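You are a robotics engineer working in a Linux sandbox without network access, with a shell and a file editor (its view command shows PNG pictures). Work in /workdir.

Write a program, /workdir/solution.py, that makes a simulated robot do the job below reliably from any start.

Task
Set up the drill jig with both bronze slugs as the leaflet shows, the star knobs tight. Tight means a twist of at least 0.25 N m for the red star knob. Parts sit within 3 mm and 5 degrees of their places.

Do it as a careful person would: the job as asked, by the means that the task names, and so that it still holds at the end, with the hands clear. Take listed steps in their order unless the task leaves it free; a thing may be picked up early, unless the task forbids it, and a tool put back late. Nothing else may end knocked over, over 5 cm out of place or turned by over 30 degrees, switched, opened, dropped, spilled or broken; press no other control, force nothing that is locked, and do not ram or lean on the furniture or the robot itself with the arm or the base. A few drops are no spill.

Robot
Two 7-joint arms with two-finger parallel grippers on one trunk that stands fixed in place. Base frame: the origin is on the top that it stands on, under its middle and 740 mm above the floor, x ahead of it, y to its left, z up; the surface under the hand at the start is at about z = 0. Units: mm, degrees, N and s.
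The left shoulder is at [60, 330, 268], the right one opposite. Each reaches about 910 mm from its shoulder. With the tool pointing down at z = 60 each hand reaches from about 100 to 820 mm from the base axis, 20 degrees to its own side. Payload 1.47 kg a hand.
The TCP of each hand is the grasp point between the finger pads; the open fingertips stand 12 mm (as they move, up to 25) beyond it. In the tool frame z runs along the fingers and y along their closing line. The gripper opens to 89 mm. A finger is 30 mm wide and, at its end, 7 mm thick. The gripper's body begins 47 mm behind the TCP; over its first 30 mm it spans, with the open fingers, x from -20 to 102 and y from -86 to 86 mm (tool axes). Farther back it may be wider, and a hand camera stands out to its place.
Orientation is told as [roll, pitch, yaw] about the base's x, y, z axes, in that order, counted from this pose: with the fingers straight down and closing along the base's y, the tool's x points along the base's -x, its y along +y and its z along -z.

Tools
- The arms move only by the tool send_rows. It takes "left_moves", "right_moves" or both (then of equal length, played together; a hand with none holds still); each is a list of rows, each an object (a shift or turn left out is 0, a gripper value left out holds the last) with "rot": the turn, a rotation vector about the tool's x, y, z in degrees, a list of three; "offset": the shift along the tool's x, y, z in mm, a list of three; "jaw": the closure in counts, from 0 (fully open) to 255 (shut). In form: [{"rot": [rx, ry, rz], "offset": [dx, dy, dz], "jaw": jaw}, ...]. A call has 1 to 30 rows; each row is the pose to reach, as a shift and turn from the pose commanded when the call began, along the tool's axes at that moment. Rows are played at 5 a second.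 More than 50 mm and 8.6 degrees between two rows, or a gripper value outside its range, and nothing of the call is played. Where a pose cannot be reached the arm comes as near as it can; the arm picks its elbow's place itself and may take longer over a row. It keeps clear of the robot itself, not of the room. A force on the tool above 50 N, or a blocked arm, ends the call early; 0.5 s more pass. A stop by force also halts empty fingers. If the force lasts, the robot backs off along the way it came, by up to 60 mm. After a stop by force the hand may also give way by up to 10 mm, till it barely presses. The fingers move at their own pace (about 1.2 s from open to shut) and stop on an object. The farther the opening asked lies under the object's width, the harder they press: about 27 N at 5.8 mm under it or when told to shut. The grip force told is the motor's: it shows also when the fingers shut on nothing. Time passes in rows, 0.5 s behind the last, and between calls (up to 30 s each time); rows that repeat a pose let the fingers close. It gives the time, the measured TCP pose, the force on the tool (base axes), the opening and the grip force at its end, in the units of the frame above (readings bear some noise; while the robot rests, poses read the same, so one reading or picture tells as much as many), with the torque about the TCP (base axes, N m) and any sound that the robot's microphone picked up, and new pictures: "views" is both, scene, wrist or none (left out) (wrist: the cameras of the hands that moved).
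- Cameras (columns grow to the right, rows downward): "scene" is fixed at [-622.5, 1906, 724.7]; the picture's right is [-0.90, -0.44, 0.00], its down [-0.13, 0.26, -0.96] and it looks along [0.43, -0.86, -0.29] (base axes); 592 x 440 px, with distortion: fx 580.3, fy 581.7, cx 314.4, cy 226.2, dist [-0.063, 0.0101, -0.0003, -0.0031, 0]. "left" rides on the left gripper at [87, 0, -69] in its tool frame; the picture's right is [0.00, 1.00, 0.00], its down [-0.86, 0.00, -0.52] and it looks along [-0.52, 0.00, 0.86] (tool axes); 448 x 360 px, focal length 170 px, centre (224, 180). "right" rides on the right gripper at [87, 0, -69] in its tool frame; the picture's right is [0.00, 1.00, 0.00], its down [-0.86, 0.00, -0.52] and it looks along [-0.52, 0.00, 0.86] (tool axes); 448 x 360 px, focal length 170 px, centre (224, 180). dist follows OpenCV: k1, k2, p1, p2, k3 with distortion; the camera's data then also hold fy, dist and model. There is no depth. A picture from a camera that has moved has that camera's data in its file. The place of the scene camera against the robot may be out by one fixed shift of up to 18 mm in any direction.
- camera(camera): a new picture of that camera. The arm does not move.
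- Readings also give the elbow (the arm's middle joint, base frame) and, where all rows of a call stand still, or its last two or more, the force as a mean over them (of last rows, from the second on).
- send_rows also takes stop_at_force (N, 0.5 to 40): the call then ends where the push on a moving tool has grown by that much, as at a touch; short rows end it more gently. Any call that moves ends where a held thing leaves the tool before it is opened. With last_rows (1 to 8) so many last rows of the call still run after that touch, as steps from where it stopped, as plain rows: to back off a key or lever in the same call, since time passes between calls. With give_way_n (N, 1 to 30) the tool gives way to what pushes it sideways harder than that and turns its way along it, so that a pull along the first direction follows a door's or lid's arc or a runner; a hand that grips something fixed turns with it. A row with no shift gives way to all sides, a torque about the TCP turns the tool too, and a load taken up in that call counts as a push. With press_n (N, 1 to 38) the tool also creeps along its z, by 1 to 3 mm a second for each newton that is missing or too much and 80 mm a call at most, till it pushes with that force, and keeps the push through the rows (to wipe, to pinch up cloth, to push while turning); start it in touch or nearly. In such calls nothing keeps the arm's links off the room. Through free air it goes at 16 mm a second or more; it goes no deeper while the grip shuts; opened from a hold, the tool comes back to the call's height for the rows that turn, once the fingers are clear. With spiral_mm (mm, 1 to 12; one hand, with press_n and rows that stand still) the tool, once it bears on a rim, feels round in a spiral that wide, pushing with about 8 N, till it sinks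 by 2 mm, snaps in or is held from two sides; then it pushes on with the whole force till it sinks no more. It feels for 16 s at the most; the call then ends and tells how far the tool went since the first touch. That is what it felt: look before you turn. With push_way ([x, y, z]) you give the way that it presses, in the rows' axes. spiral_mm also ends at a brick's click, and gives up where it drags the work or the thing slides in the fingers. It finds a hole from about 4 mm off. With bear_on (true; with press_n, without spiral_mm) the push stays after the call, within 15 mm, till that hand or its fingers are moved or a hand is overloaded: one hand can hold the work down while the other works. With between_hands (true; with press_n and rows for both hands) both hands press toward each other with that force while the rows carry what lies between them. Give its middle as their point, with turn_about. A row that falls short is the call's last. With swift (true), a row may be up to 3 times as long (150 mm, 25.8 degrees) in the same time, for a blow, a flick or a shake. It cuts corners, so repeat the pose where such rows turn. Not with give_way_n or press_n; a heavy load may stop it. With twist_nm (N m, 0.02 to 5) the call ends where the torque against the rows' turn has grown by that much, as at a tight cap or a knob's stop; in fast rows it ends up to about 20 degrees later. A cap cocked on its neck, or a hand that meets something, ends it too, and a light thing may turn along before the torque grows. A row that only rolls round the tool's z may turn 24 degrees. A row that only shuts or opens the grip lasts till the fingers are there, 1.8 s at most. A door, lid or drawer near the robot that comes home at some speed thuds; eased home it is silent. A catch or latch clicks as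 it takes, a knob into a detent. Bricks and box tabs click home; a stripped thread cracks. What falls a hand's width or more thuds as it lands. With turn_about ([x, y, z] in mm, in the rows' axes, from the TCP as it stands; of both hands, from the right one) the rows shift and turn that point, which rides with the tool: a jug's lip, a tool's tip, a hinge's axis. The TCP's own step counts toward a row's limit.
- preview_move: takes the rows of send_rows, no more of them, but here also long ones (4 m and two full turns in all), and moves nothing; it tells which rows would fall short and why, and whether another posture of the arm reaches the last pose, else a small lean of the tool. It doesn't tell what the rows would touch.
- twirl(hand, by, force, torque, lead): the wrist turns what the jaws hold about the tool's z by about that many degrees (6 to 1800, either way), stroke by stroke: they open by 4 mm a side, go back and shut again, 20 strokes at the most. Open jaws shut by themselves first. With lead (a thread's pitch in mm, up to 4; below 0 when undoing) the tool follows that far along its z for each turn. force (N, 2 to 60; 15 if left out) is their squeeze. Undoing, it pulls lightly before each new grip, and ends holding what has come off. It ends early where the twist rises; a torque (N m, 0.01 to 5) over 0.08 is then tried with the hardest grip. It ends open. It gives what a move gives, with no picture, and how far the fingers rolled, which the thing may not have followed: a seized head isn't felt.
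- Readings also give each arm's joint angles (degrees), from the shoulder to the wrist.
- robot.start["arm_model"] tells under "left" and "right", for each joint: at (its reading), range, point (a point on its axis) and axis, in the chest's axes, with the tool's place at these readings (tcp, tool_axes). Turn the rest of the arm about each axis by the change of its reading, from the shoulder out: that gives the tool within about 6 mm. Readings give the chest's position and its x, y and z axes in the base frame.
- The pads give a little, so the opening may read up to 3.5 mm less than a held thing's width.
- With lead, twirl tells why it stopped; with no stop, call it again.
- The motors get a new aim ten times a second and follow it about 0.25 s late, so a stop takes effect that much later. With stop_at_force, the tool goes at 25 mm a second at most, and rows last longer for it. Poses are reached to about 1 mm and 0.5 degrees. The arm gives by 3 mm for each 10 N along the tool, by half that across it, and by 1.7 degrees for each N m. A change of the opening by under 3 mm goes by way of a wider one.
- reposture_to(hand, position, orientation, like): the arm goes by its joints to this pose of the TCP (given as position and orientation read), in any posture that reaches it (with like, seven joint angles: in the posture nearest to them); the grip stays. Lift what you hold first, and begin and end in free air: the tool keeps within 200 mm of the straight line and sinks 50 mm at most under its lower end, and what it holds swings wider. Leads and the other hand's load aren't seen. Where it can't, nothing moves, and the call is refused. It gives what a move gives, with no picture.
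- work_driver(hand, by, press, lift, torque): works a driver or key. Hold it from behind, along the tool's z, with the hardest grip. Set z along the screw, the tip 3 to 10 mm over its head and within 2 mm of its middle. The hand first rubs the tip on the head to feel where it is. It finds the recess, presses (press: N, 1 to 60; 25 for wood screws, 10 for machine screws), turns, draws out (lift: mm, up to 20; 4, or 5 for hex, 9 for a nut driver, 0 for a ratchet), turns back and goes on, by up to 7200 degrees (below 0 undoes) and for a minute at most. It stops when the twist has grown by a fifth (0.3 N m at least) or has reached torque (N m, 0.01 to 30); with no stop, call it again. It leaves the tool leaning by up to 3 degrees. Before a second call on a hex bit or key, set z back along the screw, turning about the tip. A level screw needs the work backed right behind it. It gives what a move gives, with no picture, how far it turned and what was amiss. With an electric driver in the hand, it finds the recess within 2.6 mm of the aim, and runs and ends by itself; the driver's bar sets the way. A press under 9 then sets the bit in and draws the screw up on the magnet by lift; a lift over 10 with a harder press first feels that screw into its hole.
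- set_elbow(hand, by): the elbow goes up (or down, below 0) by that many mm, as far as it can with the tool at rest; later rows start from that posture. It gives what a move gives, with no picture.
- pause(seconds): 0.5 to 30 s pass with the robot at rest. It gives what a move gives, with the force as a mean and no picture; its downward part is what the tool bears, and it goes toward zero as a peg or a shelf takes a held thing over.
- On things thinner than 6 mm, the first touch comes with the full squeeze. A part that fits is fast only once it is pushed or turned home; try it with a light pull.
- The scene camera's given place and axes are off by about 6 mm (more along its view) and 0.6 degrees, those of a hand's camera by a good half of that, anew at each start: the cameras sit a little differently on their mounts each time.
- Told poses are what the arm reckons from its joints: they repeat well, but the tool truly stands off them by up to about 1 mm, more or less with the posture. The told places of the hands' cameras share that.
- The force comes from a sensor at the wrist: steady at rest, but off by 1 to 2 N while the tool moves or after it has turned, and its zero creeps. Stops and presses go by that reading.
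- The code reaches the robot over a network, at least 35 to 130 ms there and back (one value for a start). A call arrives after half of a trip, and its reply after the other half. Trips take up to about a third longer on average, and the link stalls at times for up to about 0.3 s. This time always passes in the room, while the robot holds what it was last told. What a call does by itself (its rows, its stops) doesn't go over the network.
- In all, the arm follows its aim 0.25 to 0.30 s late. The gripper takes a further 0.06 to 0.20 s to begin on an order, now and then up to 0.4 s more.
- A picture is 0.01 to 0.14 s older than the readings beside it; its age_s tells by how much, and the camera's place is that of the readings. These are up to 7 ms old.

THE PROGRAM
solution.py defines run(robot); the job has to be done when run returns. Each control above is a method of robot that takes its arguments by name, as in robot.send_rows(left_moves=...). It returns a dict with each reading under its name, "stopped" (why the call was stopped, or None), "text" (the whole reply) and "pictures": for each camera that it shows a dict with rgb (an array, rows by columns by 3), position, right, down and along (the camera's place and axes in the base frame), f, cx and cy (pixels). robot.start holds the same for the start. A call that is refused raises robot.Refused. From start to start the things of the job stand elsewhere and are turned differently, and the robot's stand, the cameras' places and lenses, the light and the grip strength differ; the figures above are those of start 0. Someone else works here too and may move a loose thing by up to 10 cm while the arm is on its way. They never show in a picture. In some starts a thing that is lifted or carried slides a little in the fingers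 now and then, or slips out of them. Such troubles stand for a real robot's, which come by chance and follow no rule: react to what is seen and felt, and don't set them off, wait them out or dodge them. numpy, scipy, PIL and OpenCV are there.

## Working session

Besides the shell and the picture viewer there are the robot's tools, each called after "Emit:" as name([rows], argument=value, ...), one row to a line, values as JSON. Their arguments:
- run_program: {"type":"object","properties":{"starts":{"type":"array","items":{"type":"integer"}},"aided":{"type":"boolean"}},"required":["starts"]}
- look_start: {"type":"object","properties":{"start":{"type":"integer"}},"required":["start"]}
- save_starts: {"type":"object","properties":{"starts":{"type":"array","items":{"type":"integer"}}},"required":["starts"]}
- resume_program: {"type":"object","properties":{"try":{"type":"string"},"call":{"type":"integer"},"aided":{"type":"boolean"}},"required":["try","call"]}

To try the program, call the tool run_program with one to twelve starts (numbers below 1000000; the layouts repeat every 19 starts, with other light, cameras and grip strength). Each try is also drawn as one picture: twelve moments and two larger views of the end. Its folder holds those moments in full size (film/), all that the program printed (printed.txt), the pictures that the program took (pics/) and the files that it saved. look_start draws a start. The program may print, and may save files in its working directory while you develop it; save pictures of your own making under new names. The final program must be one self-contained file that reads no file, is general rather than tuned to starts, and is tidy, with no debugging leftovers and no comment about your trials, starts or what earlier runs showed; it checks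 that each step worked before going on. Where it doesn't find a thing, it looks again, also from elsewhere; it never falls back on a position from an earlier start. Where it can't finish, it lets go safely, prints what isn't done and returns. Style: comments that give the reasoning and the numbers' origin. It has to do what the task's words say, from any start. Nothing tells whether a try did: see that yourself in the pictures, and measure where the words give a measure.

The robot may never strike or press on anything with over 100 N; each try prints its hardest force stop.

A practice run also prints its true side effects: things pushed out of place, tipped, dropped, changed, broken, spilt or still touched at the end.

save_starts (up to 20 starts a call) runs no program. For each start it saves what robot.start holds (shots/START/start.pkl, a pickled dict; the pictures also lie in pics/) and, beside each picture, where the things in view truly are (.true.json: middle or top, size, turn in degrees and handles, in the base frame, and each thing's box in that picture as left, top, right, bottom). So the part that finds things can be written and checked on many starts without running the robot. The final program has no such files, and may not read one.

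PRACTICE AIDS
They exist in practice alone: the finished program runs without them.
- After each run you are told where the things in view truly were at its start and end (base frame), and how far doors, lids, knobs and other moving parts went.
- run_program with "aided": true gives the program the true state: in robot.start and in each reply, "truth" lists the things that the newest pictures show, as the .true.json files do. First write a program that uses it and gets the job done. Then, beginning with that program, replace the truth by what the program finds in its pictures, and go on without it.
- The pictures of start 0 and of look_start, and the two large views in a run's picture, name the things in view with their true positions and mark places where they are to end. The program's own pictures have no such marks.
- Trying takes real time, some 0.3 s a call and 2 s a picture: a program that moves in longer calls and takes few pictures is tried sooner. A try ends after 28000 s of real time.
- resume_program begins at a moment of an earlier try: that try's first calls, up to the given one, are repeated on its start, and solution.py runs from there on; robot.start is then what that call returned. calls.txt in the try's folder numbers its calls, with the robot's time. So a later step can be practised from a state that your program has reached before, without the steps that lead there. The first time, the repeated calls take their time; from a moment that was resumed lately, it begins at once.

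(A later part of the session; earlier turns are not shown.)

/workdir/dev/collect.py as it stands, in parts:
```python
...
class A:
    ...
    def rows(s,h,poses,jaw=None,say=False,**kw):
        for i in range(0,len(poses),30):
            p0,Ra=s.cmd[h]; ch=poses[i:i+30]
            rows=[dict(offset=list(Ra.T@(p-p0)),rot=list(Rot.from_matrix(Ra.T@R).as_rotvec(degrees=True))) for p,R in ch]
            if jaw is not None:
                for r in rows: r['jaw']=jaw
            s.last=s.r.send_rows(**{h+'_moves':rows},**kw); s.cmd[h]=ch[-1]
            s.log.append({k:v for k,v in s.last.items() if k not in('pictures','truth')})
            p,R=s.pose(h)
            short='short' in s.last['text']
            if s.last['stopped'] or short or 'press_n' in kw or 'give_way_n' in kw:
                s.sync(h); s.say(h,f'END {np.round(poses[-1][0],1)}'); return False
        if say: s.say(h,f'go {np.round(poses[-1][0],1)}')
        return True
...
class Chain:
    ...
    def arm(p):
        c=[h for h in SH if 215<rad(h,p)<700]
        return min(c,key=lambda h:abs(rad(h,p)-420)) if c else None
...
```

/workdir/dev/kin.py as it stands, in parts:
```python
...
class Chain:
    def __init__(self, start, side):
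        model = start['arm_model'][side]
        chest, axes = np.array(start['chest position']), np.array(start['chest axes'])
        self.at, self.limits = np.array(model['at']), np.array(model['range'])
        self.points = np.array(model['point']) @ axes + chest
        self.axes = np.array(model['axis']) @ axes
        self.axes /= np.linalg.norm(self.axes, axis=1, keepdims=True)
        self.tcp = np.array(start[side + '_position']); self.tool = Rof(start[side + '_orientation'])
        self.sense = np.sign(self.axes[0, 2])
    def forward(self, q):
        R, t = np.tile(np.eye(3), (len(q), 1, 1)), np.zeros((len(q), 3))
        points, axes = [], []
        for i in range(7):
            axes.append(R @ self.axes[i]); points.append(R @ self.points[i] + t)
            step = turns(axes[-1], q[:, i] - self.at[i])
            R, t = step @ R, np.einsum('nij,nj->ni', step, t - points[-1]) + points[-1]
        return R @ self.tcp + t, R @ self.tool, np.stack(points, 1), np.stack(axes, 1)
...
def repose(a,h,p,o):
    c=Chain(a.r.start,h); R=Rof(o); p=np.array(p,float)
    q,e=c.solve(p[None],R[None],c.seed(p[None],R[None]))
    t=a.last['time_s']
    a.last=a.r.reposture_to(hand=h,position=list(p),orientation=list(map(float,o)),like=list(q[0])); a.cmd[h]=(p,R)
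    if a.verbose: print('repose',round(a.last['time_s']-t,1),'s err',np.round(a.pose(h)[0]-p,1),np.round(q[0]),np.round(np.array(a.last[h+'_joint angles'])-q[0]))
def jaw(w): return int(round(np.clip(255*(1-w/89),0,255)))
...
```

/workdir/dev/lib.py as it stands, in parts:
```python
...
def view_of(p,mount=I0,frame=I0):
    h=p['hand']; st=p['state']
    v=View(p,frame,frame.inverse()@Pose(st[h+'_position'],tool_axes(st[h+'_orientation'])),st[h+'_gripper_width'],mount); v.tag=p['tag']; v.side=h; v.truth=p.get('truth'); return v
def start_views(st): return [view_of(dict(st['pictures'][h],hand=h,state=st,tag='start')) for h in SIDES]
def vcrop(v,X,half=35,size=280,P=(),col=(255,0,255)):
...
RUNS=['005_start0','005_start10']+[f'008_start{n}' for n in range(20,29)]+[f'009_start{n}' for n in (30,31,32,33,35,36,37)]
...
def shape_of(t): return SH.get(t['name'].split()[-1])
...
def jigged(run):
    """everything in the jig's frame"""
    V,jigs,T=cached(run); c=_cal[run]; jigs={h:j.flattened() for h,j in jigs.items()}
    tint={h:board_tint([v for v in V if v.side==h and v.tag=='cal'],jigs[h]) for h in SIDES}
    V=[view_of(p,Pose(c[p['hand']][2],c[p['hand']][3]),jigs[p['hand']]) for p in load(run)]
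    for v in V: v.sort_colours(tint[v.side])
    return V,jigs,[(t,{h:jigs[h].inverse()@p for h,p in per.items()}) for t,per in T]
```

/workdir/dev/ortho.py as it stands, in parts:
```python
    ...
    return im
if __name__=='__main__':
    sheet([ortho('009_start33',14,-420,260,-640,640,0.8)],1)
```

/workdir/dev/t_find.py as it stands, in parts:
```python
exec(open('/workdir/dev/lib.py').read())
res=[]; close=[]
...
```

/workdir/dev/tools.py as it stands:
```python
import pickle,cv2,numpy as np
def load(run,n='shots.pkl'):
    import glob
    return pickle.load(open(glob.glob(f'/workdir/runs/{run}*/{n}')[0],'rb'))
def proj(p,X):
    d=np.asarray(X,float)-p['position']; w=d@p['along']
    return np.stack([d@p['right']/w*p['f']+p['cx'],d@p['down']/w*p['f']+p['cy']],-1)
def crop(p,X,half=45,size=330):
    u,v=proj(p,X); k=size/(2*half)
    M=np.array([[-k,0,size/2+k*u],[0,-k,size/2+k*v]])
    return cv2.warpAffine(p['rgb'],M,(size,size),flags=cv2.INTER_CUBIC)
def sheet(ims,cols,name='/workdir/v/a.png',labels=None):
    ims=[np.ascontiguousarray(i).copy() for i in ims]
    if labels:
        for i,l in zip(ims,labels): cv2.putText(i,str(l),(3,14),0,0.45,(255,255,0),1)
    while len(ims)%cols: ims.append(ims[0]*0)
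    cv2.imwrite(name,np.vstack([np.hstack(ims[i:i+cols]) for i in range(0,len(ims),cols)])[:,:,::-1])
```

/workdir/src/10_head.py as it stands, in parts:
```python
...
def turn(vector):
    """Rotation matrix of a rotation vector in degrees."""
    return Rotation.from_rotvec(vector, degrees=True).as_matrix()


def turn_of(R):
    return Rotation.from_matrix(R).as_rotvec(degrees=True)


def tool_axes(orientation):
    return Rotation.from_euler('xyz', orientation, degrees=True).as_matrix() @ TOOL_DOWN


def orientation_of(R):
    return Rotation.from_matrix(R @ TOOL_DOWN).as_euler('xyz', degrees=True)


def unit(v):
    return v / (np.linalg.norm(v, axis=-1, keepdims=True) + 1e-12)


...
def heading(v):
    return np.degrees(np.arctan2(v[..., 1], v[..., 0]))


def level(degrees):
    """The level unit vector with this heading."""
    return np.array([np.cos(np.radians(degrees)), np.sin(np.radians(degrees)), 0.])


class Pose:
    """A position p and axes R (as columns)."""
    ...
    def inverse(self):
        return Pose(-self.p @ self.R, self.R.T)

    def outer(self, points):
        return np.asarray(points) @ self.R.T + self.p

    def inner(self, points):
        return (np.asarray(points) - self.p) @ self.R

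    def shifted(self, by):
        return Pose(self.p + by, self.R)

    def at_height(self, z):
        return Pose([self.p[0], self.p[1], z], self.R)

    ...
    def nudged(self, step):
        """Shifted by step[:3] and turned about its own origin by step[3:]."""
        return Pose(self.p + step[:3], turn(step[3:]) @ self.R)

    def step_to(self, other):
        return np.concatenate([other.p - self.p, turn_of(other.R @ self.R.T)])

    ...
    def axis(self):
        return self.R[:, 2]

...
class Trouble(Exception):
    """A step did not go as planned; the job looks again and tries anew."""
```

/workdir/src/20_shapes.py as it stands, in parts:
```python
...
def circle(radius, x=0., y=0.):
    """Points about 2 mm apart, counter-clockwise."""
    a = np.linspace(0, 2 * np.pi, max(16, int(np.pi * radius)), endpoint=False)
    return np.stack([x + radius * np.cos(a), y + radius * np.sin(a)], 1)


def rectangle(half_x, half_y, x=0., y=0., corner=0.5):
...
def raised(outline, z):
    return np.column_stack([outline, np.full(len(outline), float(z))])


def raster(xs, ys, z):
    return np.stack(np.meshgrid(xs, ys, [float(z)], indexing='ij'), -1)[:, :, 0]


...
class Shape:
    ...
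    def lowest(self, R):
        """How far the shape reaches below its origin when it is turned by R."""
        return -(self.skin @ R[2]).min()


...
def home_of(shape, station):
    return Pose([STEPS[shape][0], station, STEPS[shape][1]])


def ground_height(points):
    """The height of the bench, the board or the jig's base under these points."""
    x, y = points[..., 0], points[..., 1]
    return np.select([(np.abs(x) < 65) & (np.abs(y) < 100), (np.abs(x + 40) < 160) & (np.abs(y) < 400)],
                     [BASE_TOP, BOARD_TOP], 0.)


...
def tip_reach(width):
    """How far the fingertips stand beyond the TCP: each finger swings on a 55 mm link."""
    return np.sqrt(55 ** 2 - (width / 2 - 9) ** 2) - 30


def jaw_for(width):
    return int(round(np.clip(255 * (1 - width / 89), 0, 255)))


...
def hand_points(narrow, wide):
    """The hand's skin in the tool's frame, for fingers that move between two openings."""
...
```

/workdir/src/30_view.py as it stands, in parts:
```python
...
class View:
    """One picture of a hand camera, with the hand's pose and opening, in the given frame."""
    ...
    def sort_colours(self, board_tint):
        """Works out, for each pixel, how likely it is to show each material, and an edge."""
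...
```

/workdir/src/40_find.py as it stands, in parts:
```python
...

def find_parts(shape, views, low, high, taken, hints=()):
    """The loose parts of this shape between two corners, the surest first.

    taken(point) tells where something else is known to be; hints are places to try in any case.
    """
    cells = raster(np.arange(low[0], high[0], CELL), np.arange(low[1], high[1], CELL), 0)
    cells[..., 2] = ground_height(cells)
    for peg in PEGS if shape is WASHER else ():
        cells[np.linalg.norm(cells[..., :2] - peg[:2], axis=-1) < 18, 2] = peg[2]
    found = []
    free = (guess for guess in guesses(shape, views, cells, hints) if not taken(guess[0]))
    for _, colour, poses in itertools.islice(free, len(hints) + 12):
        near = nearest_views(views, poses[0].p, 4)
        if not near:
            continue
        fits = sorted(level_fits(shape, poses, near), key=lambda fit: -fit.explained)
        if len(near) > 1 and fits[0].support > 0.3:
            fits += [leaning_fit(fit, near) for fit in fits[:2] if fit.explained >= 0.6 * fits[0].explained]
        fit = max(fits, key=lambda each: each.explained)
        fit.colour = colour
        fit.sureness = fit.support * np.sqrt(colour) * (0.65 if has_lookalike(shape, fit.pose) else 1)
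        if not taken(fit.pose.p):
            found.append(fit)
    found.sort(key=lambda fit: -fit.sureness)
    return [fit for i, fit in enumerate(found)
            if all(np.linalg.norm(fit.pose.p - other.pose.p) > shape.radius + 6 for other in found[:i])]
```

```bash
cd /workdir; cat > src/50_bench.py <<'E'


# ---------------------------------------------------------------------------- the bench

SURVEYED = np.array([(-400., -415.), (230., 415.)])     # the kit board and the bench round it
TALLEST_LOOSE = BOARD_TOP + PILLAR.height + 2           # what may stand anywhere, seen or not
PARK_HEADING = {'left': 160., 'right': -160.}           # an idle arm points back, out of the way


class Part:
    """A part and where it was last seen; station is set once it is home."""

    def __init__(self, shape, pose, sureness):
        self.shape, self.sureness, self.station = shape, sureness, None
        self.put(pose)

    def put(self, pose):
        either_way_up = self.shape in (SLUG, LEAF, WASHER)
        self.pose = pose @ Pose([0, 0, 0], turn([180, 0, 0])) if either_way_up and pose.axis[2] < 0 else pose


class Relief:
    """A map of heights. It has no overhangs, so a hand that is clear of it can leave straight up."""

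    LOW, STEP = np.array([-800., -1200.]), 2.
    CELLS = raster(np.arange(LOW[0], 400, STEP), np.arange(LOW[1], 1200, STEP), 0)

    def __init__(self, heights, prisms):
        """prisms: (points whose hull is the footprint, height) to stand on the given heights."""
        canvas = np.zeros(self.CELLS.shape[:2], np.float32)
        for points, height in sorted(prisms, key=lambda prism: prism[1]):
            corners = np.int32(((points[:, 1::-1] - self.LOW[::-1]) / self.STEP).round())
            cv2.fillConvexPoly(canvas, cv2.convexHull(corners), float(height))
        self.grown = {0: np.maximum(np.float32(heights), canvas)}

    def under(self, points, margin):
        """The greatest height within margin of each point."""
        if margin not in self.grown:
            size = 1 + 2 * int(margin / self.STEP)
            self.grown[margin] = cv2.dilate(self.grown[0], cv2.getStructuringElement(cv2.MORPH_ELLIPSE, (size, size)))
        cell = np.int32((points[..., :2] - self.LOW) / self.STEP + 0.5).clip(0, np.array(self.CELLS.shape[:2]) - 1)
        return self.grown[margin][cell[..., 0], cell[..., 1]]


class Bench:
    """What is known of the work area."""

    def __init__(self, jig, shoulders):
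        """jig: its frame as seen from the robot's base; shoulders: by side, in the base frame."""
        self.parts = []
        x, y = Relief.CELLS[..., 0], np.abs(Relief.CELLS[..., 1])
        heights = ground_height(Relief.CELLS)
        # Beyond the board's ends stand other people's things; 150 mm clears a tub or a box.
        heights[(y > SURVEYED[1, 1]) & (x > -260)] = 150
        leaflet = np.minimum((x - LEAFLET_X) * np.tan(np.radians(60)), LEAFLET_TOP)
        heights = np.where((y < LEAFLET_HALF) & (x > LEAFLET_X), leaflet, heights)
        heights[x > LEAFLET_X + 195] = 1000                 # the wall right behind the leaflet
        # The robot itself: the camera mast's foot, clamp and pole, then each arm's flange and
        # column, and the housing that juts out at right angles to the parked arm.
        own = [(circle(54), 60), (rectangle(100, 32, -38), 125), (rectangle(200, 30, -185), 1000)]
        for side, shoulder in shoulders.items():
            housing = shoulder + 75 * level(PARK_HEADING[side] - np.copysign(90, PARK_HEADING[side]))
            own += [(circle(65, *shoulder[:2]), 20), (circle(56, *shoulder[:2]), 1000), (circle(50, *housing[:2]), 1000)]
        self.fixed = Relief(heights, HOLDERS + [(stud.skin + at.p, STUD_TOP) for stud, at in STUDS]
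                            + [(jig.inner(raised(outline, 0)), height) for outline, height in own])
        self.posts = jig.inner([ORIGIN.p, *shoulders.values()])

    def relief(self, without=None):
        prisms = []
        for part in self.parts:
            pose = part.pose if part.station is None else home_of(part.shape, part.station)
            for low, high, outline, _ in part.shape.layers if part is not without else ():
                points = pose.outer(np.vstack([raised(outline, low), raised(outline, high)]))
                prisms.append((points, points[:, 2].max()))
        return Relief(self.fixed.grown[0], prisms)

    def loose(self, shape):
        return sorted((part for part in self.parts if part.shape is shape and part.station is None),
                      key=lambda part: -part.sureness)

    def placed(self, shape):
        return {part.station: part for part in self.parts if part.shape is shape and part.station is not None}

    def built(self):
        """The shapes that stand on the jig, with their poses."""
        return STUDS + [(part.shape, part.pose) for part in self.parts if part.station is not None]

    def ground(self, points):
        """The height of what a loose part would lie on at these points."""
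        heights = ground_height(points)
        for leaf in self.placed(LEAF).values():
            heights[(np.abs(points - leaf.pose.p)[..., :2] < [55, 14]).all(-1)] = leaf.pose.p[2] + LEAF.height / 2
        return heights

    def taken(self, point):
        """Whether no loose part can be here."""
        return bool((point[0] > LEAFLET_X and abs(point[1]) < LEAFLET_HALF) or point[0] > LEAFLET_X + 190
                    or np.linalg.norm((self.posts - point)[:, :2], axis=1).min() < 58)

    def note(self, fit):
        """Enters a part that was seen, or updates the known one that it must be."""
        for part in self.parts:
            if part.shape is fit.shape and np.linalg.norm((part.pose.p - fit.pose.p)[:2]) < part.shape.radius + 6:
                if part.station is None:
                    part.put(fit.pose)
                    part.sureness = fit.sureness
                return part
        self.parts.append(Part(fit.shape, fit.pose, fit.sureness))
        return self.parts[-1]
E
cat > src/60_arm.py <<'E'


# ---------------------------------------------------------------------------- the arms

MARGINS = (2, 4, 8, 12)                 # mm of room round the hand, from just enough to plenty
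OPEN = 89.


def stacked(poses):
    return np.array([pose.p for pose in poses]), np.array([pose.R for pose in poses])


class Chain:
    """An arm's kinematics in a given frame, for many postures at once."""

    def __init__(self, start, side, frame):
        model, to_frame = start['arm_model'][side], frame.inverse()
        chest = to_frame @ Pose(start['chest position'], np.transpose(start['chest axes']))
        self.points, self.axes = chest.outer(model['point']), unit(np.array(model['axis']) @ chest.R.T)
        self.tool = to_frame @ Pose(start[side + '_position'], tool_axes(start[side + '_orientation']))
        self.at, self.ahead = np.array(model['at']), heading(chest.R[:, 0])
        # Keep off the joints' ends, off the stretched elbow and off the straight or folded wrist.
        self.limits = np.array(model['range']) + [5, -5]
        self.limits[3, 1], self.limits[5] = 140, (15, 140)

    def forward(self, q):
        """The tool's positions and axes, and the joints' points and axes."""
        R, t, points, axes = np.tile(np.eye(3), (len(q), 1, 1)), np.zeros((len(q), 3)), [], []
        for i in range(7):
            points.append(R @ self.points[i] + t)
            axes.append(R @ self.axes[i])
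            step = turn(axes[-1] * (q[:, i, None] - self.at[i]))
            R, t = step @ R, np.einsum('nij,nj->ni', step, t - points[-1]) + points[-1]
        return R @ self.tool.p + t, R @ self.tool.R, np.stack(points, 1), np.stack(axes, 1)

    def solve(self, poses, near=None):
        """The postures for these poses and which of them exist: elbow up, or like the one given."""
        p, R = stacked(poses)
        if near is None:
            wrist = heading(p - 200 * R[:, :, 2] - self.points[0])
            q, sense = np.tile([0., 10, 0, 80, 0, 70, 0], (len(p), 1)), np.sign(self.axes[0, 2])
            q[:, 0] = sense * (wrist - self.ahead)
            q[:, 6] = sense * (270 - heading(R[:, :, 1]) + wrist)
        else:
            q = np.tile(near, (len(p), 1))
        free = [0, 1, 3, 4, 5, 6]
        for _ in range(25):
            at, tool, points, axes = self.forward(q)
            miss = np.hstack([p - at, 200 * np.radians(turn_of(R @ tool.transpose(0, 2, 1)))])
            J = np.concatenate([np.cross(axes, at[:, None] - points), 200 * axes], 2)[:, free]
            step = np.degrees(np.linalg.solve(J @ J.transpose(0, 2, 1) + 100 * np.eye(6), J @ miss[..., None])[..., 0])
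            q[:, free] += step / np.maximum(1, np.abs(step).max(1, keepdims=True) / 25)
            if np.abs(step).max() < 0.05:
                break
        q = (q + 180) % 360 - 180
        within = ((q > self.limits[:, 0]) & (q < self.limits[:, 1])).all(1)
        return q, (np.linalg.norm(miss, axis=1) < 1) & (within | (near is not None))

    def wrist_is_clear(self, q, relief):
        """Checks the wrist's housing and the forearm, as balls of 50 mm, against the relief."""
        _, _, points, axes = self.forward(q)
        wrist, forearm = points[:, 5], unit(points[:, 3] - points[:, 5])
        balls = np.stack([wrist - 50 * axes[:, 5], wrist + 50 * axes[:, 5], wrist + 90 * forearm], 1)
        return (balls[..., 2] - 60 > relief.under(balls, 50)).all(1)


class Dropped(Trouble):
    pass


class Arm:
    """One arm. Its poses are in the jig's frame as this arm reckons it."""

    def __init__(self, robot, side):
        self.robot, self.side, self.reading = robot, side, robot.start
        self.mount, self.tint = ORIGIN, None
        self.load = None                # the part that it holds,
        self.held = None                # that part's pose in the tool's frame,
        self.held_width = None          # and the opening at which it was gripped
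        self.missed = []                # poses that the robot turned out not to reach
        self.set_frame(ORIGIN)

    def set_frame(self, frame):
        self.frame, self.chain = frame, Chain(self.robot.start, self.side, frame)
        self.shoulder = self.chain.points[0] * [1, 1, 0]

    @property
    def pose(self):
        return self.frame.inverse() @ Pose(self.reading[self.side + '_position'],
                                           tool_axes(self.reading[self.side + '_orientation']))

    @property
    def width(self):
        return self.reading[self.side + '_gripper_width']

    @property
    def joints(self):
        return np.array(self.reading[self.side + '_joint angles'], float)

    def skin(self):
        points = hand_points(self.width, self.width)
        return np.vstack([points, self.held.outer(self.load.shape.skin)]) if self.load else points

    def view(self, picture):
        view = View(picture, self.frame, self.pose, self.width, self.mount)
        if self.tint is not None:
            view.sort_colours(self.tint)
        return view

    def look(self):
        return self.view(self.robot.camera(camera=self.side)['pictures'][self.side])

    def call(self, control, **arguments):
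        """Runs one of the robot's controls and returns why it stopped early, or None."""
        self.reading = getattr(self.robot, control)(**arguments)
        if self.load and self.width < self.held_width / 2:
            raise Dropped(f'the {self.load.shape.name} left the fingers')
        return self.reading['stopped']

    def rows(self, rows, **options):
        return self.call('send_rows', **{self.side + '_moves': rows}, **options)

    def grip(self, width):
        """Opens to this width, or shuts with the full squeeze for 0."""
        if abs(width - self.width) > 1:
            self.rows([{'jaw': jaw_for(width)}] * 2)

    def release(self, width):
        self.load = None
        self.grip(width)

    def follow(self, poses, touch=None):
        """Takes the tool through these poses. With touch (N) it stops at a touch and returns True."""
        for first in range(0, len(poses), 20):      # 20 rows turn by under 180 degrees
            start, stretch = self.pose, poses[first:first + 20]
            rows = [{'offset': start.inner(pose.p).tolist(), 'rot': turn_of(start.R.T @ pose.R).tolist()}
                    for pose in stretch + stretch[-1:]]
            stopped = self.rows(rows, **{'stop_at_force': touch} if touch else {})
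            if 'short by' in self.reading['text'] and np.linalg.norm(self.pose.step_to(stretch[-1])) > 4:
                self.missed.append(poses[-1])
                raise Trouble('the arm fell short')
            if stopped and touch:
                return True
            if stopped:
                raise Trouble(f'the arm was stopped: {stopped}')
        return False

    def line(self, *goals, touch=None):
        poses = [self.pose]
        for goal in goals:
            start, step = poses[-1], poses[-1].step_to(goal)
            count = int(max(np.linalg.norm(step[:3]) / 40, np.linalg.norm(step[3:]) / 8)) + 1
            poses += [start.nudged(step * (k + 1) / count) for k in range(count)]
        return self.follow(poses[1:], touch)

    def room(self, poses, skin, relief):
        """For each pose the widest margin that the hand has (0 if it can't be there), and the posture."""
        p, R = stacked(poses)
        points = np.float32(p)[:, None] + np.float32(skin) @ np.float32(R).transpose(0, 2, 1)
        room, q, clear = np.zeros(len(p)), np.zeros((len(p), 7)), np.arange(len(p))
        for margin in MARGINS:
            clear = clear[(points[clear, :, 2] > relief.under(points[clear], margin) - 0.2).all(1)]
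            room[clear] = margin
        for pose in self.missed:
            room[(np.linalg.norm((p - pose.p)[:, :2], axis=1) < 30) & ((R * pose.R).sum((1, 2)) > 2.9)] = 0
        clear = np.flatnonzero(room)
        if len(clear):
            q[clear], exists = self.chain.solve([poses[i] for i in clear])
            room[clear] *= exists & self.chain.wrist_is_clear(q[clear], relief)
        return room, q

    def overhead(self, p, R, skin, relief, margin):
        """How far the tool would have to rise at these poses to pass safely over everything."""
        points = p[..., None, :] + skin @ np.swapaxes(R, -1, -2)
        return (np.maximum(relief.under(points, margin), TALLEST_LOOSE) + 8 - points[..., 2]).max(-1)

    def safely_over(self, pose, skin, relief):
        """The pose, raised as far as needed; beside a wall or a column a slim margin has to do."""
        rises = [self.overhead(pose.p, pose.R, skin, relief, margin) for margin in (12, 2, 0)]
        return pose.shifted(UP * max(next((rise for rise in rises if rise < 300), 100), 0))

    def route(self, start, goal, skin, relief):
        """Postures on a clear way between two poses, the lowest and most direct that there is.

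        The way is straight between postures, which keeps the wrist's roll off its ends. Where a
        column is in the way, the hand comes out into the open to turn.
        """
        def out_front(pose):
            spoke = (pose.p - self.shoulder) * [1, 1, 0]
            return Pose(self.shoulder + 330 * unit(unit(spoke) + unit(-self.shoulder)) + pose.p * UP, pose.R)

        ways = [[goal], [out_front(goal), goal], [out_front(start), goal], [out_front(start), out_front(goal), goal]]
        for margin, way, cruise in itertools.product((10, 2), ways, (0, 135, 165, 200, 250, 320)):
            stops = [pose.at_height(max(pose.p[2], cruise)) for pose in [start] + way]
            first, found = self.chain.solve(stops[:1], self.joints)
            rest, exist = self.chain.solve(stops[1:])
            if found.all() and exist.all():
                q = np.vstack([first, rest])
                q = np.vstack([np.linspace(a, b, 2 + int(np.abs(b - a).max() / 2.5)) for a, b in zip(q, q[1:])])
                p, R = self.chain.forward(q)[:2]
                if self.overhead(p, R, skin, relief, margin).max() < 5 and self.chain.wrist_is_clear(q, relief).all():
                    return stops[0], q, stops[-1]
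        self.missed.append(goal)
        raise Trouble('no clear way was found')

    def swing(self, q, end):
        """Goes along these postures by the joints, which also keeps the elbow where it belongs."""
        # The robot wants each stretch near a straight line, so the shoulder turns 45 degrees at most.
        progress = np.cumsum(np.abs(np.diff(q, axis=0, prepend=q[:1])) @ [1, 1, 0, 0.5, 0, 0, 0]) // 45
        corners = np.flatnonzero((np.diff(progress) > 0) | (np.abs(np.diff(q, axis=0)).max(1) == 0))
        for i in [*corners[corners < len(q) - 3], len(q) - 1]:
            pose = self.frame @ (end if i == len(q) - 1 else Pose(*(x[0] for x in self.chain.forward(q[i:i + 1])[:2])))
            stopped = self.call('reposture_to', hand=self.side, position=pose.p.tolist(),
                                orientation=orientation_of(pose.R).tolist(), like=q[i].tolist())
            if stopped:
                raise Trouble(f'the arm was stopped: {stopped}')

    def glide(self, q, end):
        """Goes along these postures by rows, gently enough to carry a part."""
        poses, way = [self.pose], [Pose(p, R) for p, R in zip(*self.chain.forward(q)[:2])][1:-1] + [end]
        for here, ahead in zip(way, way[1:]):
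            step = poses[-1].step_to(ahead)
            if np.linalg.norm(step[:3]) > 38 or np.linalg.norm(step[3:]) > 7.9:
                poses.append(here)
        self.line(*poses[1:], end)

    def travel(self, goal, relief):
        """Goes to the goal, or to the lowest safe place straight above it."""
        skin = self.skin()
        goal = self.safely_over(goal, skin, relief)
        for last_resort in (False, True):
            first, q, last = self.route(self.safely_over(self.pose, skin, relief), goal, skin, relief)
            if first.p[2] > self.pose.p[2] + 1:
                self.line(first)
            try:
                (self.glide if bool(self.load) != last_resort else self.swing)(q, last)
                break
            except (self.robot.Refused, Trouble) as failure:
                if last_resort or isinstance(failure, Dropped) or self.reading['stopped']:
                    self.missed.append(goal)
                    raise failure if isinstance(failure, Trouble) else Trouble(str(failure))
        if last.p[2] > goal.p[2] + 1:
            self.line(goal)

    def rise(self, relief):
        self.line(self.safely_over(self.pose, self.skin(), relief))

    def downward(self, point, roll):
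        """The tool pointing down at this point; at roll 0 its camera is on the far side from the shoulder."""
        return Pose(point, turn((heading(point - self.shoulder) + 180 + roll) * UP) @ TOOL_DOWN)

    def park(self, relief):
        goal = self.downward(self.shoulder + 450 * level(self.chain.ahead + PARK_HEADING[self.side]) + 300 * UP, 0)
        if np.linalg.norm(self.pose.p - goal.p) > 20:
            self.travel(goal, relief)
E
cat > src/70_plan.py <<'E'


# ---------------------------------------------------------------------------- planning grips

# How far above a part's bottom the fingertips go, to clear what the part is set into.
GRIP_HEIGHT = {PILLAR: 25, RING: 14, SLUG: 18, LEAF: 2, GUIDE: 12, WASHER: 0.7, KNOB: 12}
# The turns about its axis at which a part can be gripped: a knob on its flats, a leaf on its sides.
GRIP_SPINS = {LEAF: (0, 180), KNOB: range(0, 360, 60)}
SLANTS = range(-30, 76, 15)             # the tool's lean; it is the camera that goes down or up


def spun(degrees):
    return Pose([0, 0, 0], turn(degrees * UP))


def pitched(degrees):
    return Pose([0, 0, 0], turn([0, degrees, 0]))


def width_across(shape, R):
    """The opening at which the pads meet the shape, for tool axes R in the shape's frame."""
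    return np.ptp(np.vstack([layer[2] for layer in shape.layers]) @ R[:2, 1])


class Plan:
    """A way to pick a part up, and where to put it down if it can't go home in that grip."""

    def __init__(self, merit, arm, part, grip, gap, aside=None):
        self.merit, self.arm, self.part, self.aside = merit, arm, part, aside
        self.pick, self.width = part.pose @ grip, width_across(part.shape, grip.R)
        self.opening = self.width + 2 * gap
        self.before = approach(self.pick)


def approach(pick):
    """Where the last stretch to a grip begins: as nearly above as the pads' planes allow."""
    closing = pick.R[:, 1]
    return pick.shifted(30 * unit(UP - closing * closing[2]))


def room_to_pick(arm, part, grips, gap, relief):
    width = width_across(part.shape, grips[0].R)
    picks = [part.pose @ grip for grip in grips]
    room, q = arm.room(picks + [approach(pick) for pick in picks], hand_points(width, width + 2 * gap), relief)
    return np.minimum(*np.split(room, 2)), q[:len(picks)]


def ease(room, q):
    """The merit of a pose: room round the hand, and joints well within their travel."""
    strain = np.maximum(0, np.abs(q - [0, 0, 0, 60, 0, 75, 0]) - [999, 999, 999, 45, 60, 40, 130]).sum(1)
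    return np.where(room > 0, 4 * np.log2(np.maximum(room, 1)) - strain / 8, -np.inf)


def seat_for(arm, shape, home, grip, relief, roll):
    """The best way to hold a part at its home in this grip: its merit and the part's pose.

    A round part may be turned at will; the wrist should then stay near the given roll.
    """
    width = width_across(shape, grip.R)
    homes = [home @ spun(spin) for spin in ((0,) if shape is LEAF else range(0, 360, 15))]
    room, q = arm.room([each @ grip for each in homes], hand_points(width, width + 10), relief)
    # A knob is turned to and fro afterwards, so there the wrist starts in the middle of its travel.
    merit = ease(room, q) - (np.abs(q[:, 6]) / 10 if shape is KNOB else np.abs(q[:, 6] - roll) / 90)
    return merit.max(), homes[merit.argmax()]


def direct_plan(arm, part, home, relief):
    """The best grip along the part's axis in which this arm can take it home, or None."""
    shape, best = part.shape, None
    if part.pose.tilt > 35:
        return None
    for gap, higher in itertools.product((7, 3.5), (0, 2, 4, 6)):
        tips = GRIP_HEIGHT[shape] + higher - shape.height / 2
        if tips > shape.widest[1] - 3.9 or (best and best.merit > 12 - 0.8 * higher - (7 - gap)):
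            continue
        grips = [Pose([along, 0, tips + tip_reach(width_across(shape, R))], R)
                 for spin in GRIP_SPINS.get(shape, range(0, 360, 15)) for R in [turn(spin * UP) @ TOOL_DOWN]
                 for along in ((0, -12, 12, -24, 24) if shape is LEAF else (0,))]
        room, q = room_to_pick(arm, part, grips, gap, relief)
        merits = ease(room, q) - 0.8 * higher - (7 - gap) - np.abs(q[:, 6]) / 120 - [abs(g.p[0]) / 6 for g in grips]
        for k in np.argsort(-merits)[:10 if shape is LEAF else 1]:
            if merits[k] > (best.merit if best else -np.inf) and seat_for(arm, shape, home, grips[k], relief, 0)[0] > -np.inf:
                best = Plan(merits[k], arm, part, grips[k], gap)
    return best


def slanted_grip(shape, width, pitch, slant, goal, clearance):
    """Where the pads hold a part best if it is picked at one pitch and put down at another.

    The part's y is the closing line. Returns the merit, the grip, and how far the part then has to
    fall because a fingertip reaches the ground first; or None.
    """
    R = turn([0, slant - pitch, 0]) @ TOOL_DOWN
    across, along = R[:, 0], R[:, 2]
    span = np.arange(-30., 30.1)
    tips = raster(span, span, 0).reshape(-1, 3)[:, [0, 2, 1]]
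    corners = tips[:, None] + FINGER_HALF * np.array([across, -across])
    at_pick, at_goal = ((corners @ up[2]).min(1) + shape.lowest(up) for up in (pitched(pitch).R, pitched(goal).R))
    fall = np.maximum(0, 1.5 - at_goal)
    # The pads touch a round part along a line. Their outer 1.5 mm are left for errors.
    line = np.arange(shape.widest[0] + 0.5, shape.widest[1])[:, None] * UP
    sideways, deep = (line - tips[:, None]) @ across, (tips[:, None] - line) @ along
    touching = (np.abs(sideways) < FINGER_HALF - 1.5) & (deep > 1.5) & (deep < 32)
    length = touching.sum(1)
    inset = (touching * np.minimum(np.minimum(deep, FINGER_HALF - np.abs(sideways)), 8)).sum(1) / np.maximum(length, 1)
    lever = np.abs(touching @ line[:, 2]) / np.maximum(length, 1)
    under_palm = tips @ along - (shape.skin @ along).min() < tip_reach(width) + BODY_BACK - 6
    usable = (at_pick > clearance) & (fall <= (12 if goal else 0)) & (length >= 4) & under_palm
    merit = np.where(usable, 0.6 * np.minimum(length, 16) + inset - 0.4 * fall - 0.15 * lever, -np.inf)
    k = merit.argmax()
    return (merit[k], Pose(tips[k] - tip_reach(width) * along, R), fall[k]) if usable[k] else None


def free_spots(arm, part, relief):
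    """Level, open places near a part where it can stand and be picked up again with ease."""
    spots = raster(np.arange(-330., 100, 25), np.arange(-350., 351, 25), 0).reshape(-1, 3)
    spots[:, 2] = ground_height(spots)
    rim = spots[:, None] + raised(circle(part.shape.reach + 8), 0)
    reach = np.linalg.norm((spots - arm.shoulder)[:, :2], axis=1)
    usable = (ground_height(rim) == spots[:, 2:]).all(1) & (spots[:, 2] < BASE_TOP) & (reach > 260) & (reach < 620)
    open_to = [relief.under(rim, margin).max(1) <= spots[:, 2] + 0.1 for margin in (12, 30)]
    cost = np.linalg.norm(spots - part.pose.p, axis=1) + 150 * ~open_to[1] + 300 * (relief.under(spots, 110) > 140)
    return [spots[k] for k in np.argsort(cost) if usable[k] and open_to[0][k]][:40]


def spot_for(arm, part, grip, goal, fall, relief):
    """The best tool pose to put a part down at this pitch, with its merit."""
    width, lying = width_across(part.shape, grip.R), pitched(goal)
    spots = free_spots(arm, part, relief)
    for first in range(0, len(spots), 8):
        poses = [Pose(spot + (part.shape.lowest(lying.R) + fall) * UP) @ spun(spin) @ lying @ grip
                 for spot in spots[first:first + 8] for spin in range(0, 360, 30)]
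        room, q = arm.room(poses, hand_points(width, width + 14), relief)
        merit = ease(room, q) - np.abs(q[:, 6]) / 120 - np.arange(len(poses)) / 100
        if merit.max() > 6 or (merit.max() > -np.inf and first + 8 >= len(spots)):
            return merit.max(), poses[merit.argmax()]
    return -np.inf, None


def turning_plan(arm, part, relief):
    """A slanted grip in which this arm can stand the part up in the open, or None.

    The hand can lean about 100 degrees in all, so a part that is upside down is first laid down.
    """
    shape, options, known = part.shape, [], {}
    if 30 < part.pose.tilt < 150 and shape is not LEAF:
        level_line = heading(part.pose.R.T @ np.cross(UP, part.pose.axis))
        spins = (level_line - 90, level_line + 90)
    else:
        spins = GRIP_SPINS.get(shape, range(0, 360, 15))
    for gap, clearance in ((7, 1.5), (4, 1.5), (7, 5), (7, 9.5)):
        choices = []
        for spin in spins:
            R = (part.pose @ spun(spin)).R
            pitch = round(np.degrees(np.arctan2(-R[2, 0], R[2, 2])))
            width = width_across(shape, turn(spin * UP))
            for slant, goal in itertools.product(SLANTS, (0,) if abs(pitch) < 135 else (-90, 90)):
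                final = (slant + goal - pitch + 180) % 360 - 180
                if -36 < final < 81:
                    key = pitch, slant, goal, clearance
                    if key not in known:
                        known[key] = slanted_grip(shape, width, *key)
                    if known[key]:
                        merit, grip, fall = known[key]
                        choices.append((merit - (abs(slant) + abs(final)) / 30, spun(spin) @ grip, grip, goal, fall, key))
        if choices:
            room, q = room_to_pick(arm, part, [choice[1] for choice in choices], gap, relief)
            options += [(choice[0] + extra - (7 - gap) / 2, gap, *choice[1:])
                        for choice, extra in zip(choices, ease(room, q)) if extra > -np.inf]
    best, spots = None, {}
    for merit, gap, grip, unspun, goal, fall, key in sorted(options, key=lambda option: -option[0]):
        if key not in spots and len(spots) < 6:
            spots[key] = spot_for(arm, part, unspun, goal, fall, relief)
            if merit + spots[key][0] > (best.merit if best else -np.inf):
                best = Plan(merit + spots[key][0], arm, part, grip, gap, spots[key][1])
    return best


def viewpoints(arm, point, relief, height=0):
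    """Two tool poses from which the camera sees a point from nearby, about at right angles."""
    poses = [Pose([*(point + back * R[:, 0])[:2], max(point[2] + 95, 115) + height + up], R)
             for yaw in range(0, 360, 20) for R in [turn(yaw * UP) @ TOOL_DOWN]
             for back in (-60, 0, 55, 110) for up in (0, 45)]
    skin = hand_points(OPEN, OPEN)
    room, q = arm.room(poses, skin, relief)
    eyes = np.array([pose.outer(CAMERA_AT) for pose in poses])
    sight = point + np.linspace(0.15, 0.9, 30)[:, None, None] * (eyes - point)
    usable = ((room >= 8) & (arm.overhead(*stacked(poses), skin, relief, 8) < 1)
              & (sight[..., 2] > relief.under(sight, 8)).all(0))
    rays = unit(eyes - point)
    # The camera sees best along its own axis, 31 degrees off the vertical, where nothing glares.
    cost = (np.linalg.norm(eyes - point, axis=1) + 2 * np.abs(np.degrees(np.arccos(rays[:, 2])) - 29)
            + 0.15 * np.abs(q[:, 6] - arm.joints[6]) + np.where(usable, 0, np.inf))
    apart = np.degrees(np.arccos(np.clip(rays @ rays.T, -1, 1)))
    pairs = cost[:, None] + cost + 8 * np.maximum(0, 38 - apart) + 0.2 * np.abs(q[:, 6, None] - q[:, 6])
    if not np.isfinite(pairs.min()):
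        return []
    return [poses[k] for k in sorted(np.unravel_index(pairs.argmin(), pairs.shape), key=lambda k: cost[k])]
E
python3 - <<'E'
s=open('/workdir/src/40_find.py').read()
s=s.replace('''def find_parts(shape, views, low, high, taken, hints=()):
    """The loose parts of this shape between two corners, the surest first.

    taken(point) tells where something else is known to be; hints are places to try in any case.
    """''','''def find_parts(shape, views, low, high, bench, hints=()):
    """The loose parts of this shape between two corners, the surest first; hints are always tried."""''')
s=s.replace("ground_height(cells)","bench.ground(cells)").replace("not taken(","not bench.taken(")
open('/workdir/src/40_find.py','w').write(s)
E
cat > dev/t_plan.py <<'E'
exec(open('/workdir/dev/lib.py').read())
class Rb:
    def __init__(s,st): s.start=st
def world(run):
    V,jigs,T=jigged(run); n=int(run.split('start')[1])%19
    rb=Rb(pickle.load(open(f'/workdir/shots/{n}/start.pkl','rb'))); arms=[Arm(rb,h) for h in SIDES]
    sh={a.side:a.shoulder for a in arms}
    for a in arms: a.set_frame(jigs[a.side])
    b=Bench(jigs['left'],sh)
    for t,per in T: b.parts.append(Part(shape_of(t),list(per.values())[0],1))
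    return arms,b,jigs
def slant(p): return round(np.degrees(np.arctan2(p.R[2,0],-p.R[2,2])))
if __name__=='__main__':
  for run in RUNS[int(sys.argv[1])::2]:
    arms,b,jigs=world(run); t0=time.time(); out=[]
    for shape in STEPS:
        for part,st in zip(sorted(b.loose(shape),key=lambda p:p.pose.p[1]),STATIONS):
            for it in range(4):
                rel=b.relief(part); home=home_of(shape,st)
                P=[p for a in arms for p in [direct_plan(a,part,home,rel)] if p] or [p for a in arms for p in [turning_plan(a,part,rel)] if p]
                where=f'{shape.name.split()[-1]}@{np.round(jigs["left"].outer(part.pose.p)[:2]).astype(int).tolist()}/{part.pose.tilt:.0f}'
                if not P: out.append('NO PLAN '+where); break
                p=max(P,key=lambda p:p.merit)
                if len(viewpoints(p.arm,part.pose.p,rel))<2: out.append('NO VIEW '+where)
                if p.aside is None:
                    if p.merit<9: out.append(f'tight {where} {p.merit:.1f} {p.arm.side[0]}')
                    break
                out.append(f'turn {where} {p.arm.side[0]} {slant(p.pick)}>{slant(p.aside)} m{p.merit:.0f}')
                new=p.aside@p.pick.inverse()@part.pose
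                part.put(new.at_height(ground_height(new.p)+shape.lowest(new.R)))
            part.station=st
    print(run[4:],f'{time.time()-t0:.0f}s','; '.join(out),flush=True)
E
export OMP_NUM_THREADS=1; (python3 dev/t_plan.py 0 & python3 dev/t_plan.py 1; wait)
```

```text
start10 10s turn slug@[177, -39]/89 l 60>-29 m35; turn slug@[131, -95]/0 l -30>-30 m43; turn slug@[131, -95]/0 l -30>-30 m43; turn slug@[131, -95]/0 l -30>-30 m43; turn leaf@[450, 345]/4 r -30>-34 m35; tight leaf@[106, 130]/0 8.8 r; NO PLAN guide@[576, 298]/91; tight washer@[256, -145]/0 6.2 l; tight washer@[256, 206]/0 8.0 r
start0 18s turn pillar@[159, -67]/0 l -30>-30 m32; turn pillar@[104, -119]/0 l -30>-30 m43; turn pillar@[104, -119]/0 l -30>-30 m43; turn pillar@[104, -119]/0 l -30>-30 m43; turn ring@[280, -1]/0 l -30>-30 m41; turn slug@[260, 373]/0 r -15>-15 m44; tight leaf@[477, -283]/0 7.5 r; turn guide@[163, -47]/179 l 60>-30 m27; NO VIEW guide@[154, -69]/90; turn guide@[154, -69]/90 r -30>60 m20; turn guide@[155, 6]/0 r -30>-30 m36; turn guide@[155, 56]/0 r -30>-30 m39; turn guide@[156, 346]/177 r 60>-27 m29; NO PLAN guide@[155, 181]/90; tight washer@[256, -145]/0 6.2 l; tight washer@[254, 205]/0 8.0 r; turn knob@[333, 357]/0 r -15>-15 m42
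start21 7s turn pillar@[450, 304]/0 r -15>-15 m44; turn slug@[179, -20]/0 l -30>-30 m39; tight leaf@[386, 310]/1 5.9 r; tight washer@[255, -194]/0 7.7 l; tight washer@[255, 157]/0 6.5 r; turn knob@[187, -115]/57 l 0>57 m34
start20 12s turn pillar@[436, -303]/0 l -15>-15 m45; turn pillar@[114, 36]/0 r -30>-30 m41; turn pillar@[105, 106]/0 r -30>-30 m43; turn pillar@[105, 106]/0 r -30>-30 m43; turn pillar@[105, 106]/0 r -30>-30 m43; tight leaf@[355, -138]/0 8.0 l; NO PLAN leaf@[301, 361]/0; turn guide@[213, 4]/0 r -30>-30 m38; tight washer@[255, -145]/0 6.2 l; tight washer@[255, 205]/0 8.0 r
start23 15s turn pillar@[215, 38]/0 r -30>-30 m42; turn pillar@[79, 130]/0 r -30>-30 m43; turn pillar@[79, 130]/0 r -30>-30 m43; turn pillar@[79, 130]/0 r -30>-30 m43; turn leaf@[437, -347]/1 r -30>-30 m34; turn leaf@[54, 155]/0 r -30>-30 m35; turn leaf@[54, 155]/0 r -30>-30 m35; turn leaf@[54, 155]/0 r -30>-30 m35; NO PLAN leaf@[407, 309]/14; turn guide@[177, -304]/0 l 0>0 m42; tight washer@[204, -195]/0 7.3 l; tight washer@[204, 154]/0 6.1 r; turn knob@[203, -46]/0 l -30>-30 m40
start22 8s turn slug@[145, 9]/0 r -30>-30 m40; tight leaf@[459, -375]/0 0.7 r; tight leaf@[469, 257]/4 8.7 l; turn guide@[323, -424]/0 l -30>-30 m41; tight washer@[255, -247]/0 7.9 l; tight washer@[255, 103]/0 5.2 r; turn knob@[212, -333]/0 l 0>0 m43; turn knob@[253, -32]/0 l -30>-30 m39
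start25 13s turn ring@[214, 15]/0 l -30>-30 m39; turn ring@[256, -45]/0 l -30>-30 m42; turn ring@[256, -70]/0 l -30>-30 m42; turn ring@[256, -70]/0 l -30>-30 m42; turn slug@[396, -311]/0 l 0>0 m45; turn guide@[363, 380]/0 r -30>-30 m41; tight washer@[256, -145]/0 6.2 l; tight washer@[257, 205]/0 8.0 r
start24 9s turn pillar@[304, 4]/0 l -30>-30 m43; turn pillar@[149, 26]/0 l -30>-30 m40; NO PLAN leaf@[254, -319]/0; tight leaf@[542, 286]/7 5.5 l; turn guide@[111, 109]/0 r -30>-30 m39; tight washer@[256, -146]/0 6.3 l; tight washer@[256, 204]/0 8.0 r; turn knob@[440, -303]/0 l -15>-15 m43
start26 12s turn ring@[371, 346]/0 r -15>-15 m43; turn guide@[171, -10]/0 l -30>-30 m37; turn guide@[156, -45]/0 l -30>-30 m39; turn guide@[156, -95]/0 l -30>-30 m41; turn guide@[156, -95]/0 l -30>-30 m41; tight washer@[257, -145]/0 6.3 l; tight washer@[256, 205]/0 8.0 r; turn knob@[293, 2]/0 l -30>-30 m37
start27 25s turn pillar@[177, -64]/0 l -30>-30 m42; turn ring@[97, -116]/0 l -30>-30 m42; turn ring@[31, -143]/0 l -30>-30 m42; turn ring@[31, -143]/0 l -30>-30 m42; turn ring@[31, -143]/0 l -30>-30 m42; turn slug@[247, 237]/0 r 0>0 m45; turn slug@[207, 231]/0 r 0>0 m45; turn slug@[207, 231]/0 r 0>0 m45; turn slug@[207, 231]/0 r 0>0 m45; turn leaf@[293, -412]/0 l -30>-30 m29; turn leaf@[31, -143]/0 l -30>-30 m35; turn leaf@[31, -143]/0 l -30>-30 m35; turn leaf@[31, -143]/0 l -30>-30 m35; tight leaf@[417, 234]/15 7.5 r; turn guide@[263, -25]/0 l 15>15 m33; tight guide@[390, 103]/0 8.7 r; tight washer@[205, -244]/0 8.0 l; tight washer@[205, 107]/0 4.3 r; NO PLAN knob@[170, -393]/0; turn knob@[70, 66]/0 r -30>-30 m37; turn knob@[82, 132]/0 r -30>-30 m41; turn knob@[82, 132]/0 r -30>-30 m41; turn knob@[82, 132]/0 r -30>-30 m41
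start28 8s turn pillar@[429, 383]/0 r -30>-30 m43; turn slug@[236, -44]/0 l -30>-30 m42; turn slug@[515, 278]/0 r -15>-15 m44; tight leaf@[239, 47]/0 7.0 r; NO PLAN leaf@[205, 317]/23; tight washer@[257, -144]/0 6.3 l; tight washer@[257, 206]/0 8.0 r
start30 7s turn pillar@[242, -32]/0 l -30>-30 m43; turn slug@[161, 3]/0 l -30>-30 m40; turn leaf@[375, -414]/0 r -30>-30 m21; tight leaf@[360, 268]/0 5.6 r; tight washer@[254, -246]/0 7.9 l; tight washer@[254, 105]/0 5.1 r; NO PLAN knob@[195, -405]/52
start32 7s turn ring@[427, -318]/0 l -15>-15 m44; turn slug@[232, -24]/0 l -30>-30 m41; tight washer@[254, -145]/0 6.2 l; tight washer@[254, 204]/0 7.9 r; turn knob@[193, -83]/57 l -15>42 m33
start35 5s turn slug@[243, -410]/0 l -15>-15 m44; tight leaf@[283, 23]/0 7.5 r; tight guide@[504, -53]/0 7.3 l; tight washer@[256, -245]/0 8.0 l; tight washer@[256, 106]/0 5.0 r; turn knob@[350, -403]/0 l -30>-30 m41
start31 28s NO PLAN pillar@[510, -169]/90; turn pillar@[234, -6]/0 l -30>-30 m41; turn pillar@[205, -220]/0 l 0>0 m45; turn pillar@[205, -220]/0 l 0>0 m45; turn pillar@[205, -220]/0 l 0>0 m45; turn ring@[413, -242]/0 l 0>0 m45; turn ring@[205, -220]/0 l 0>0 m45; turn ring@[205, -220]/0 l 0>0 m45; turn ring@[205, -220]/0 l 0>0 m45; turn ring@[146, 238]/14 r -15>-29 m43; turn ring@[79, 130]/0 r -30>-30 m42; turn ring@[79, 130]/0 r -30>-30 m42; turn ring@[79, 130]/0 r -30>-30 m42; turn slug@[277, -270]/0 l -15>-15 m44; turn slug@[205, -220]/0 l 0>0 m45; turn slug@[205, -220]/0 l 0>0 m45; turn slug@[205, -220]/0 l 0>0 m45; tight leaf@[105, -114]/0 1.5 l; tight leaf@[307, 225]/0 8.0 r; tight washer@[204, -94]/0 4.0 l; tight washer@[205, 255]/0 8.0 r
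start37 6s turn slug@[278, 375]/0 r -15>-15 m44; turn leaf@[446, 339]/0 l -30>-30 m34; tight washer@[257, -146]/0 6.3 l; tight washer@[257, 205]/0 7.9 r; turn knob@[151, -20]/0 l -30>-30 m38
start33 15s turn pillar@[306, 3]/0 r -30>-30 m43; turn slug@[128, -51]/0 l -30>-30 m41; turn slug@[239, -13]/0 l -30>-30 m41; tight leaf@[387, -331]/17 0.8 l; turn guide@[181, 45]/0 r -30>-30 m37; tight guide@[154, 82]/0 7.7 r; turn guide@[81, 117]/0 r -30>-30 m41; turn guide@[80, 132]/0 r -30>-30 m41; turn guide@[80, 132]/0 r -30>-30 m41; turn guide@[80, 132]/0 r -30>-30 m41; tight washer@[254, -193]/0 7.7 l; tight washer@[254, 157]/0 6.5 r
start36 10s turn pillar@[224, -27]/0 l -30>-30 m42; turn slug@[379, 357]/0 r -15>-15 m44; turn guide@[174, -64]/0 l -30>-30 m38; turn guide@[117, 34]/0 r -30>-30 m37; tight washer@[254, -145]/0 6.3 l; tight washer@[254, 205]/0 8.0 r; turn knob@[170, 19]/0 r -30>-30 m38; tight knob@[129, 80]/0 8.8 r
```

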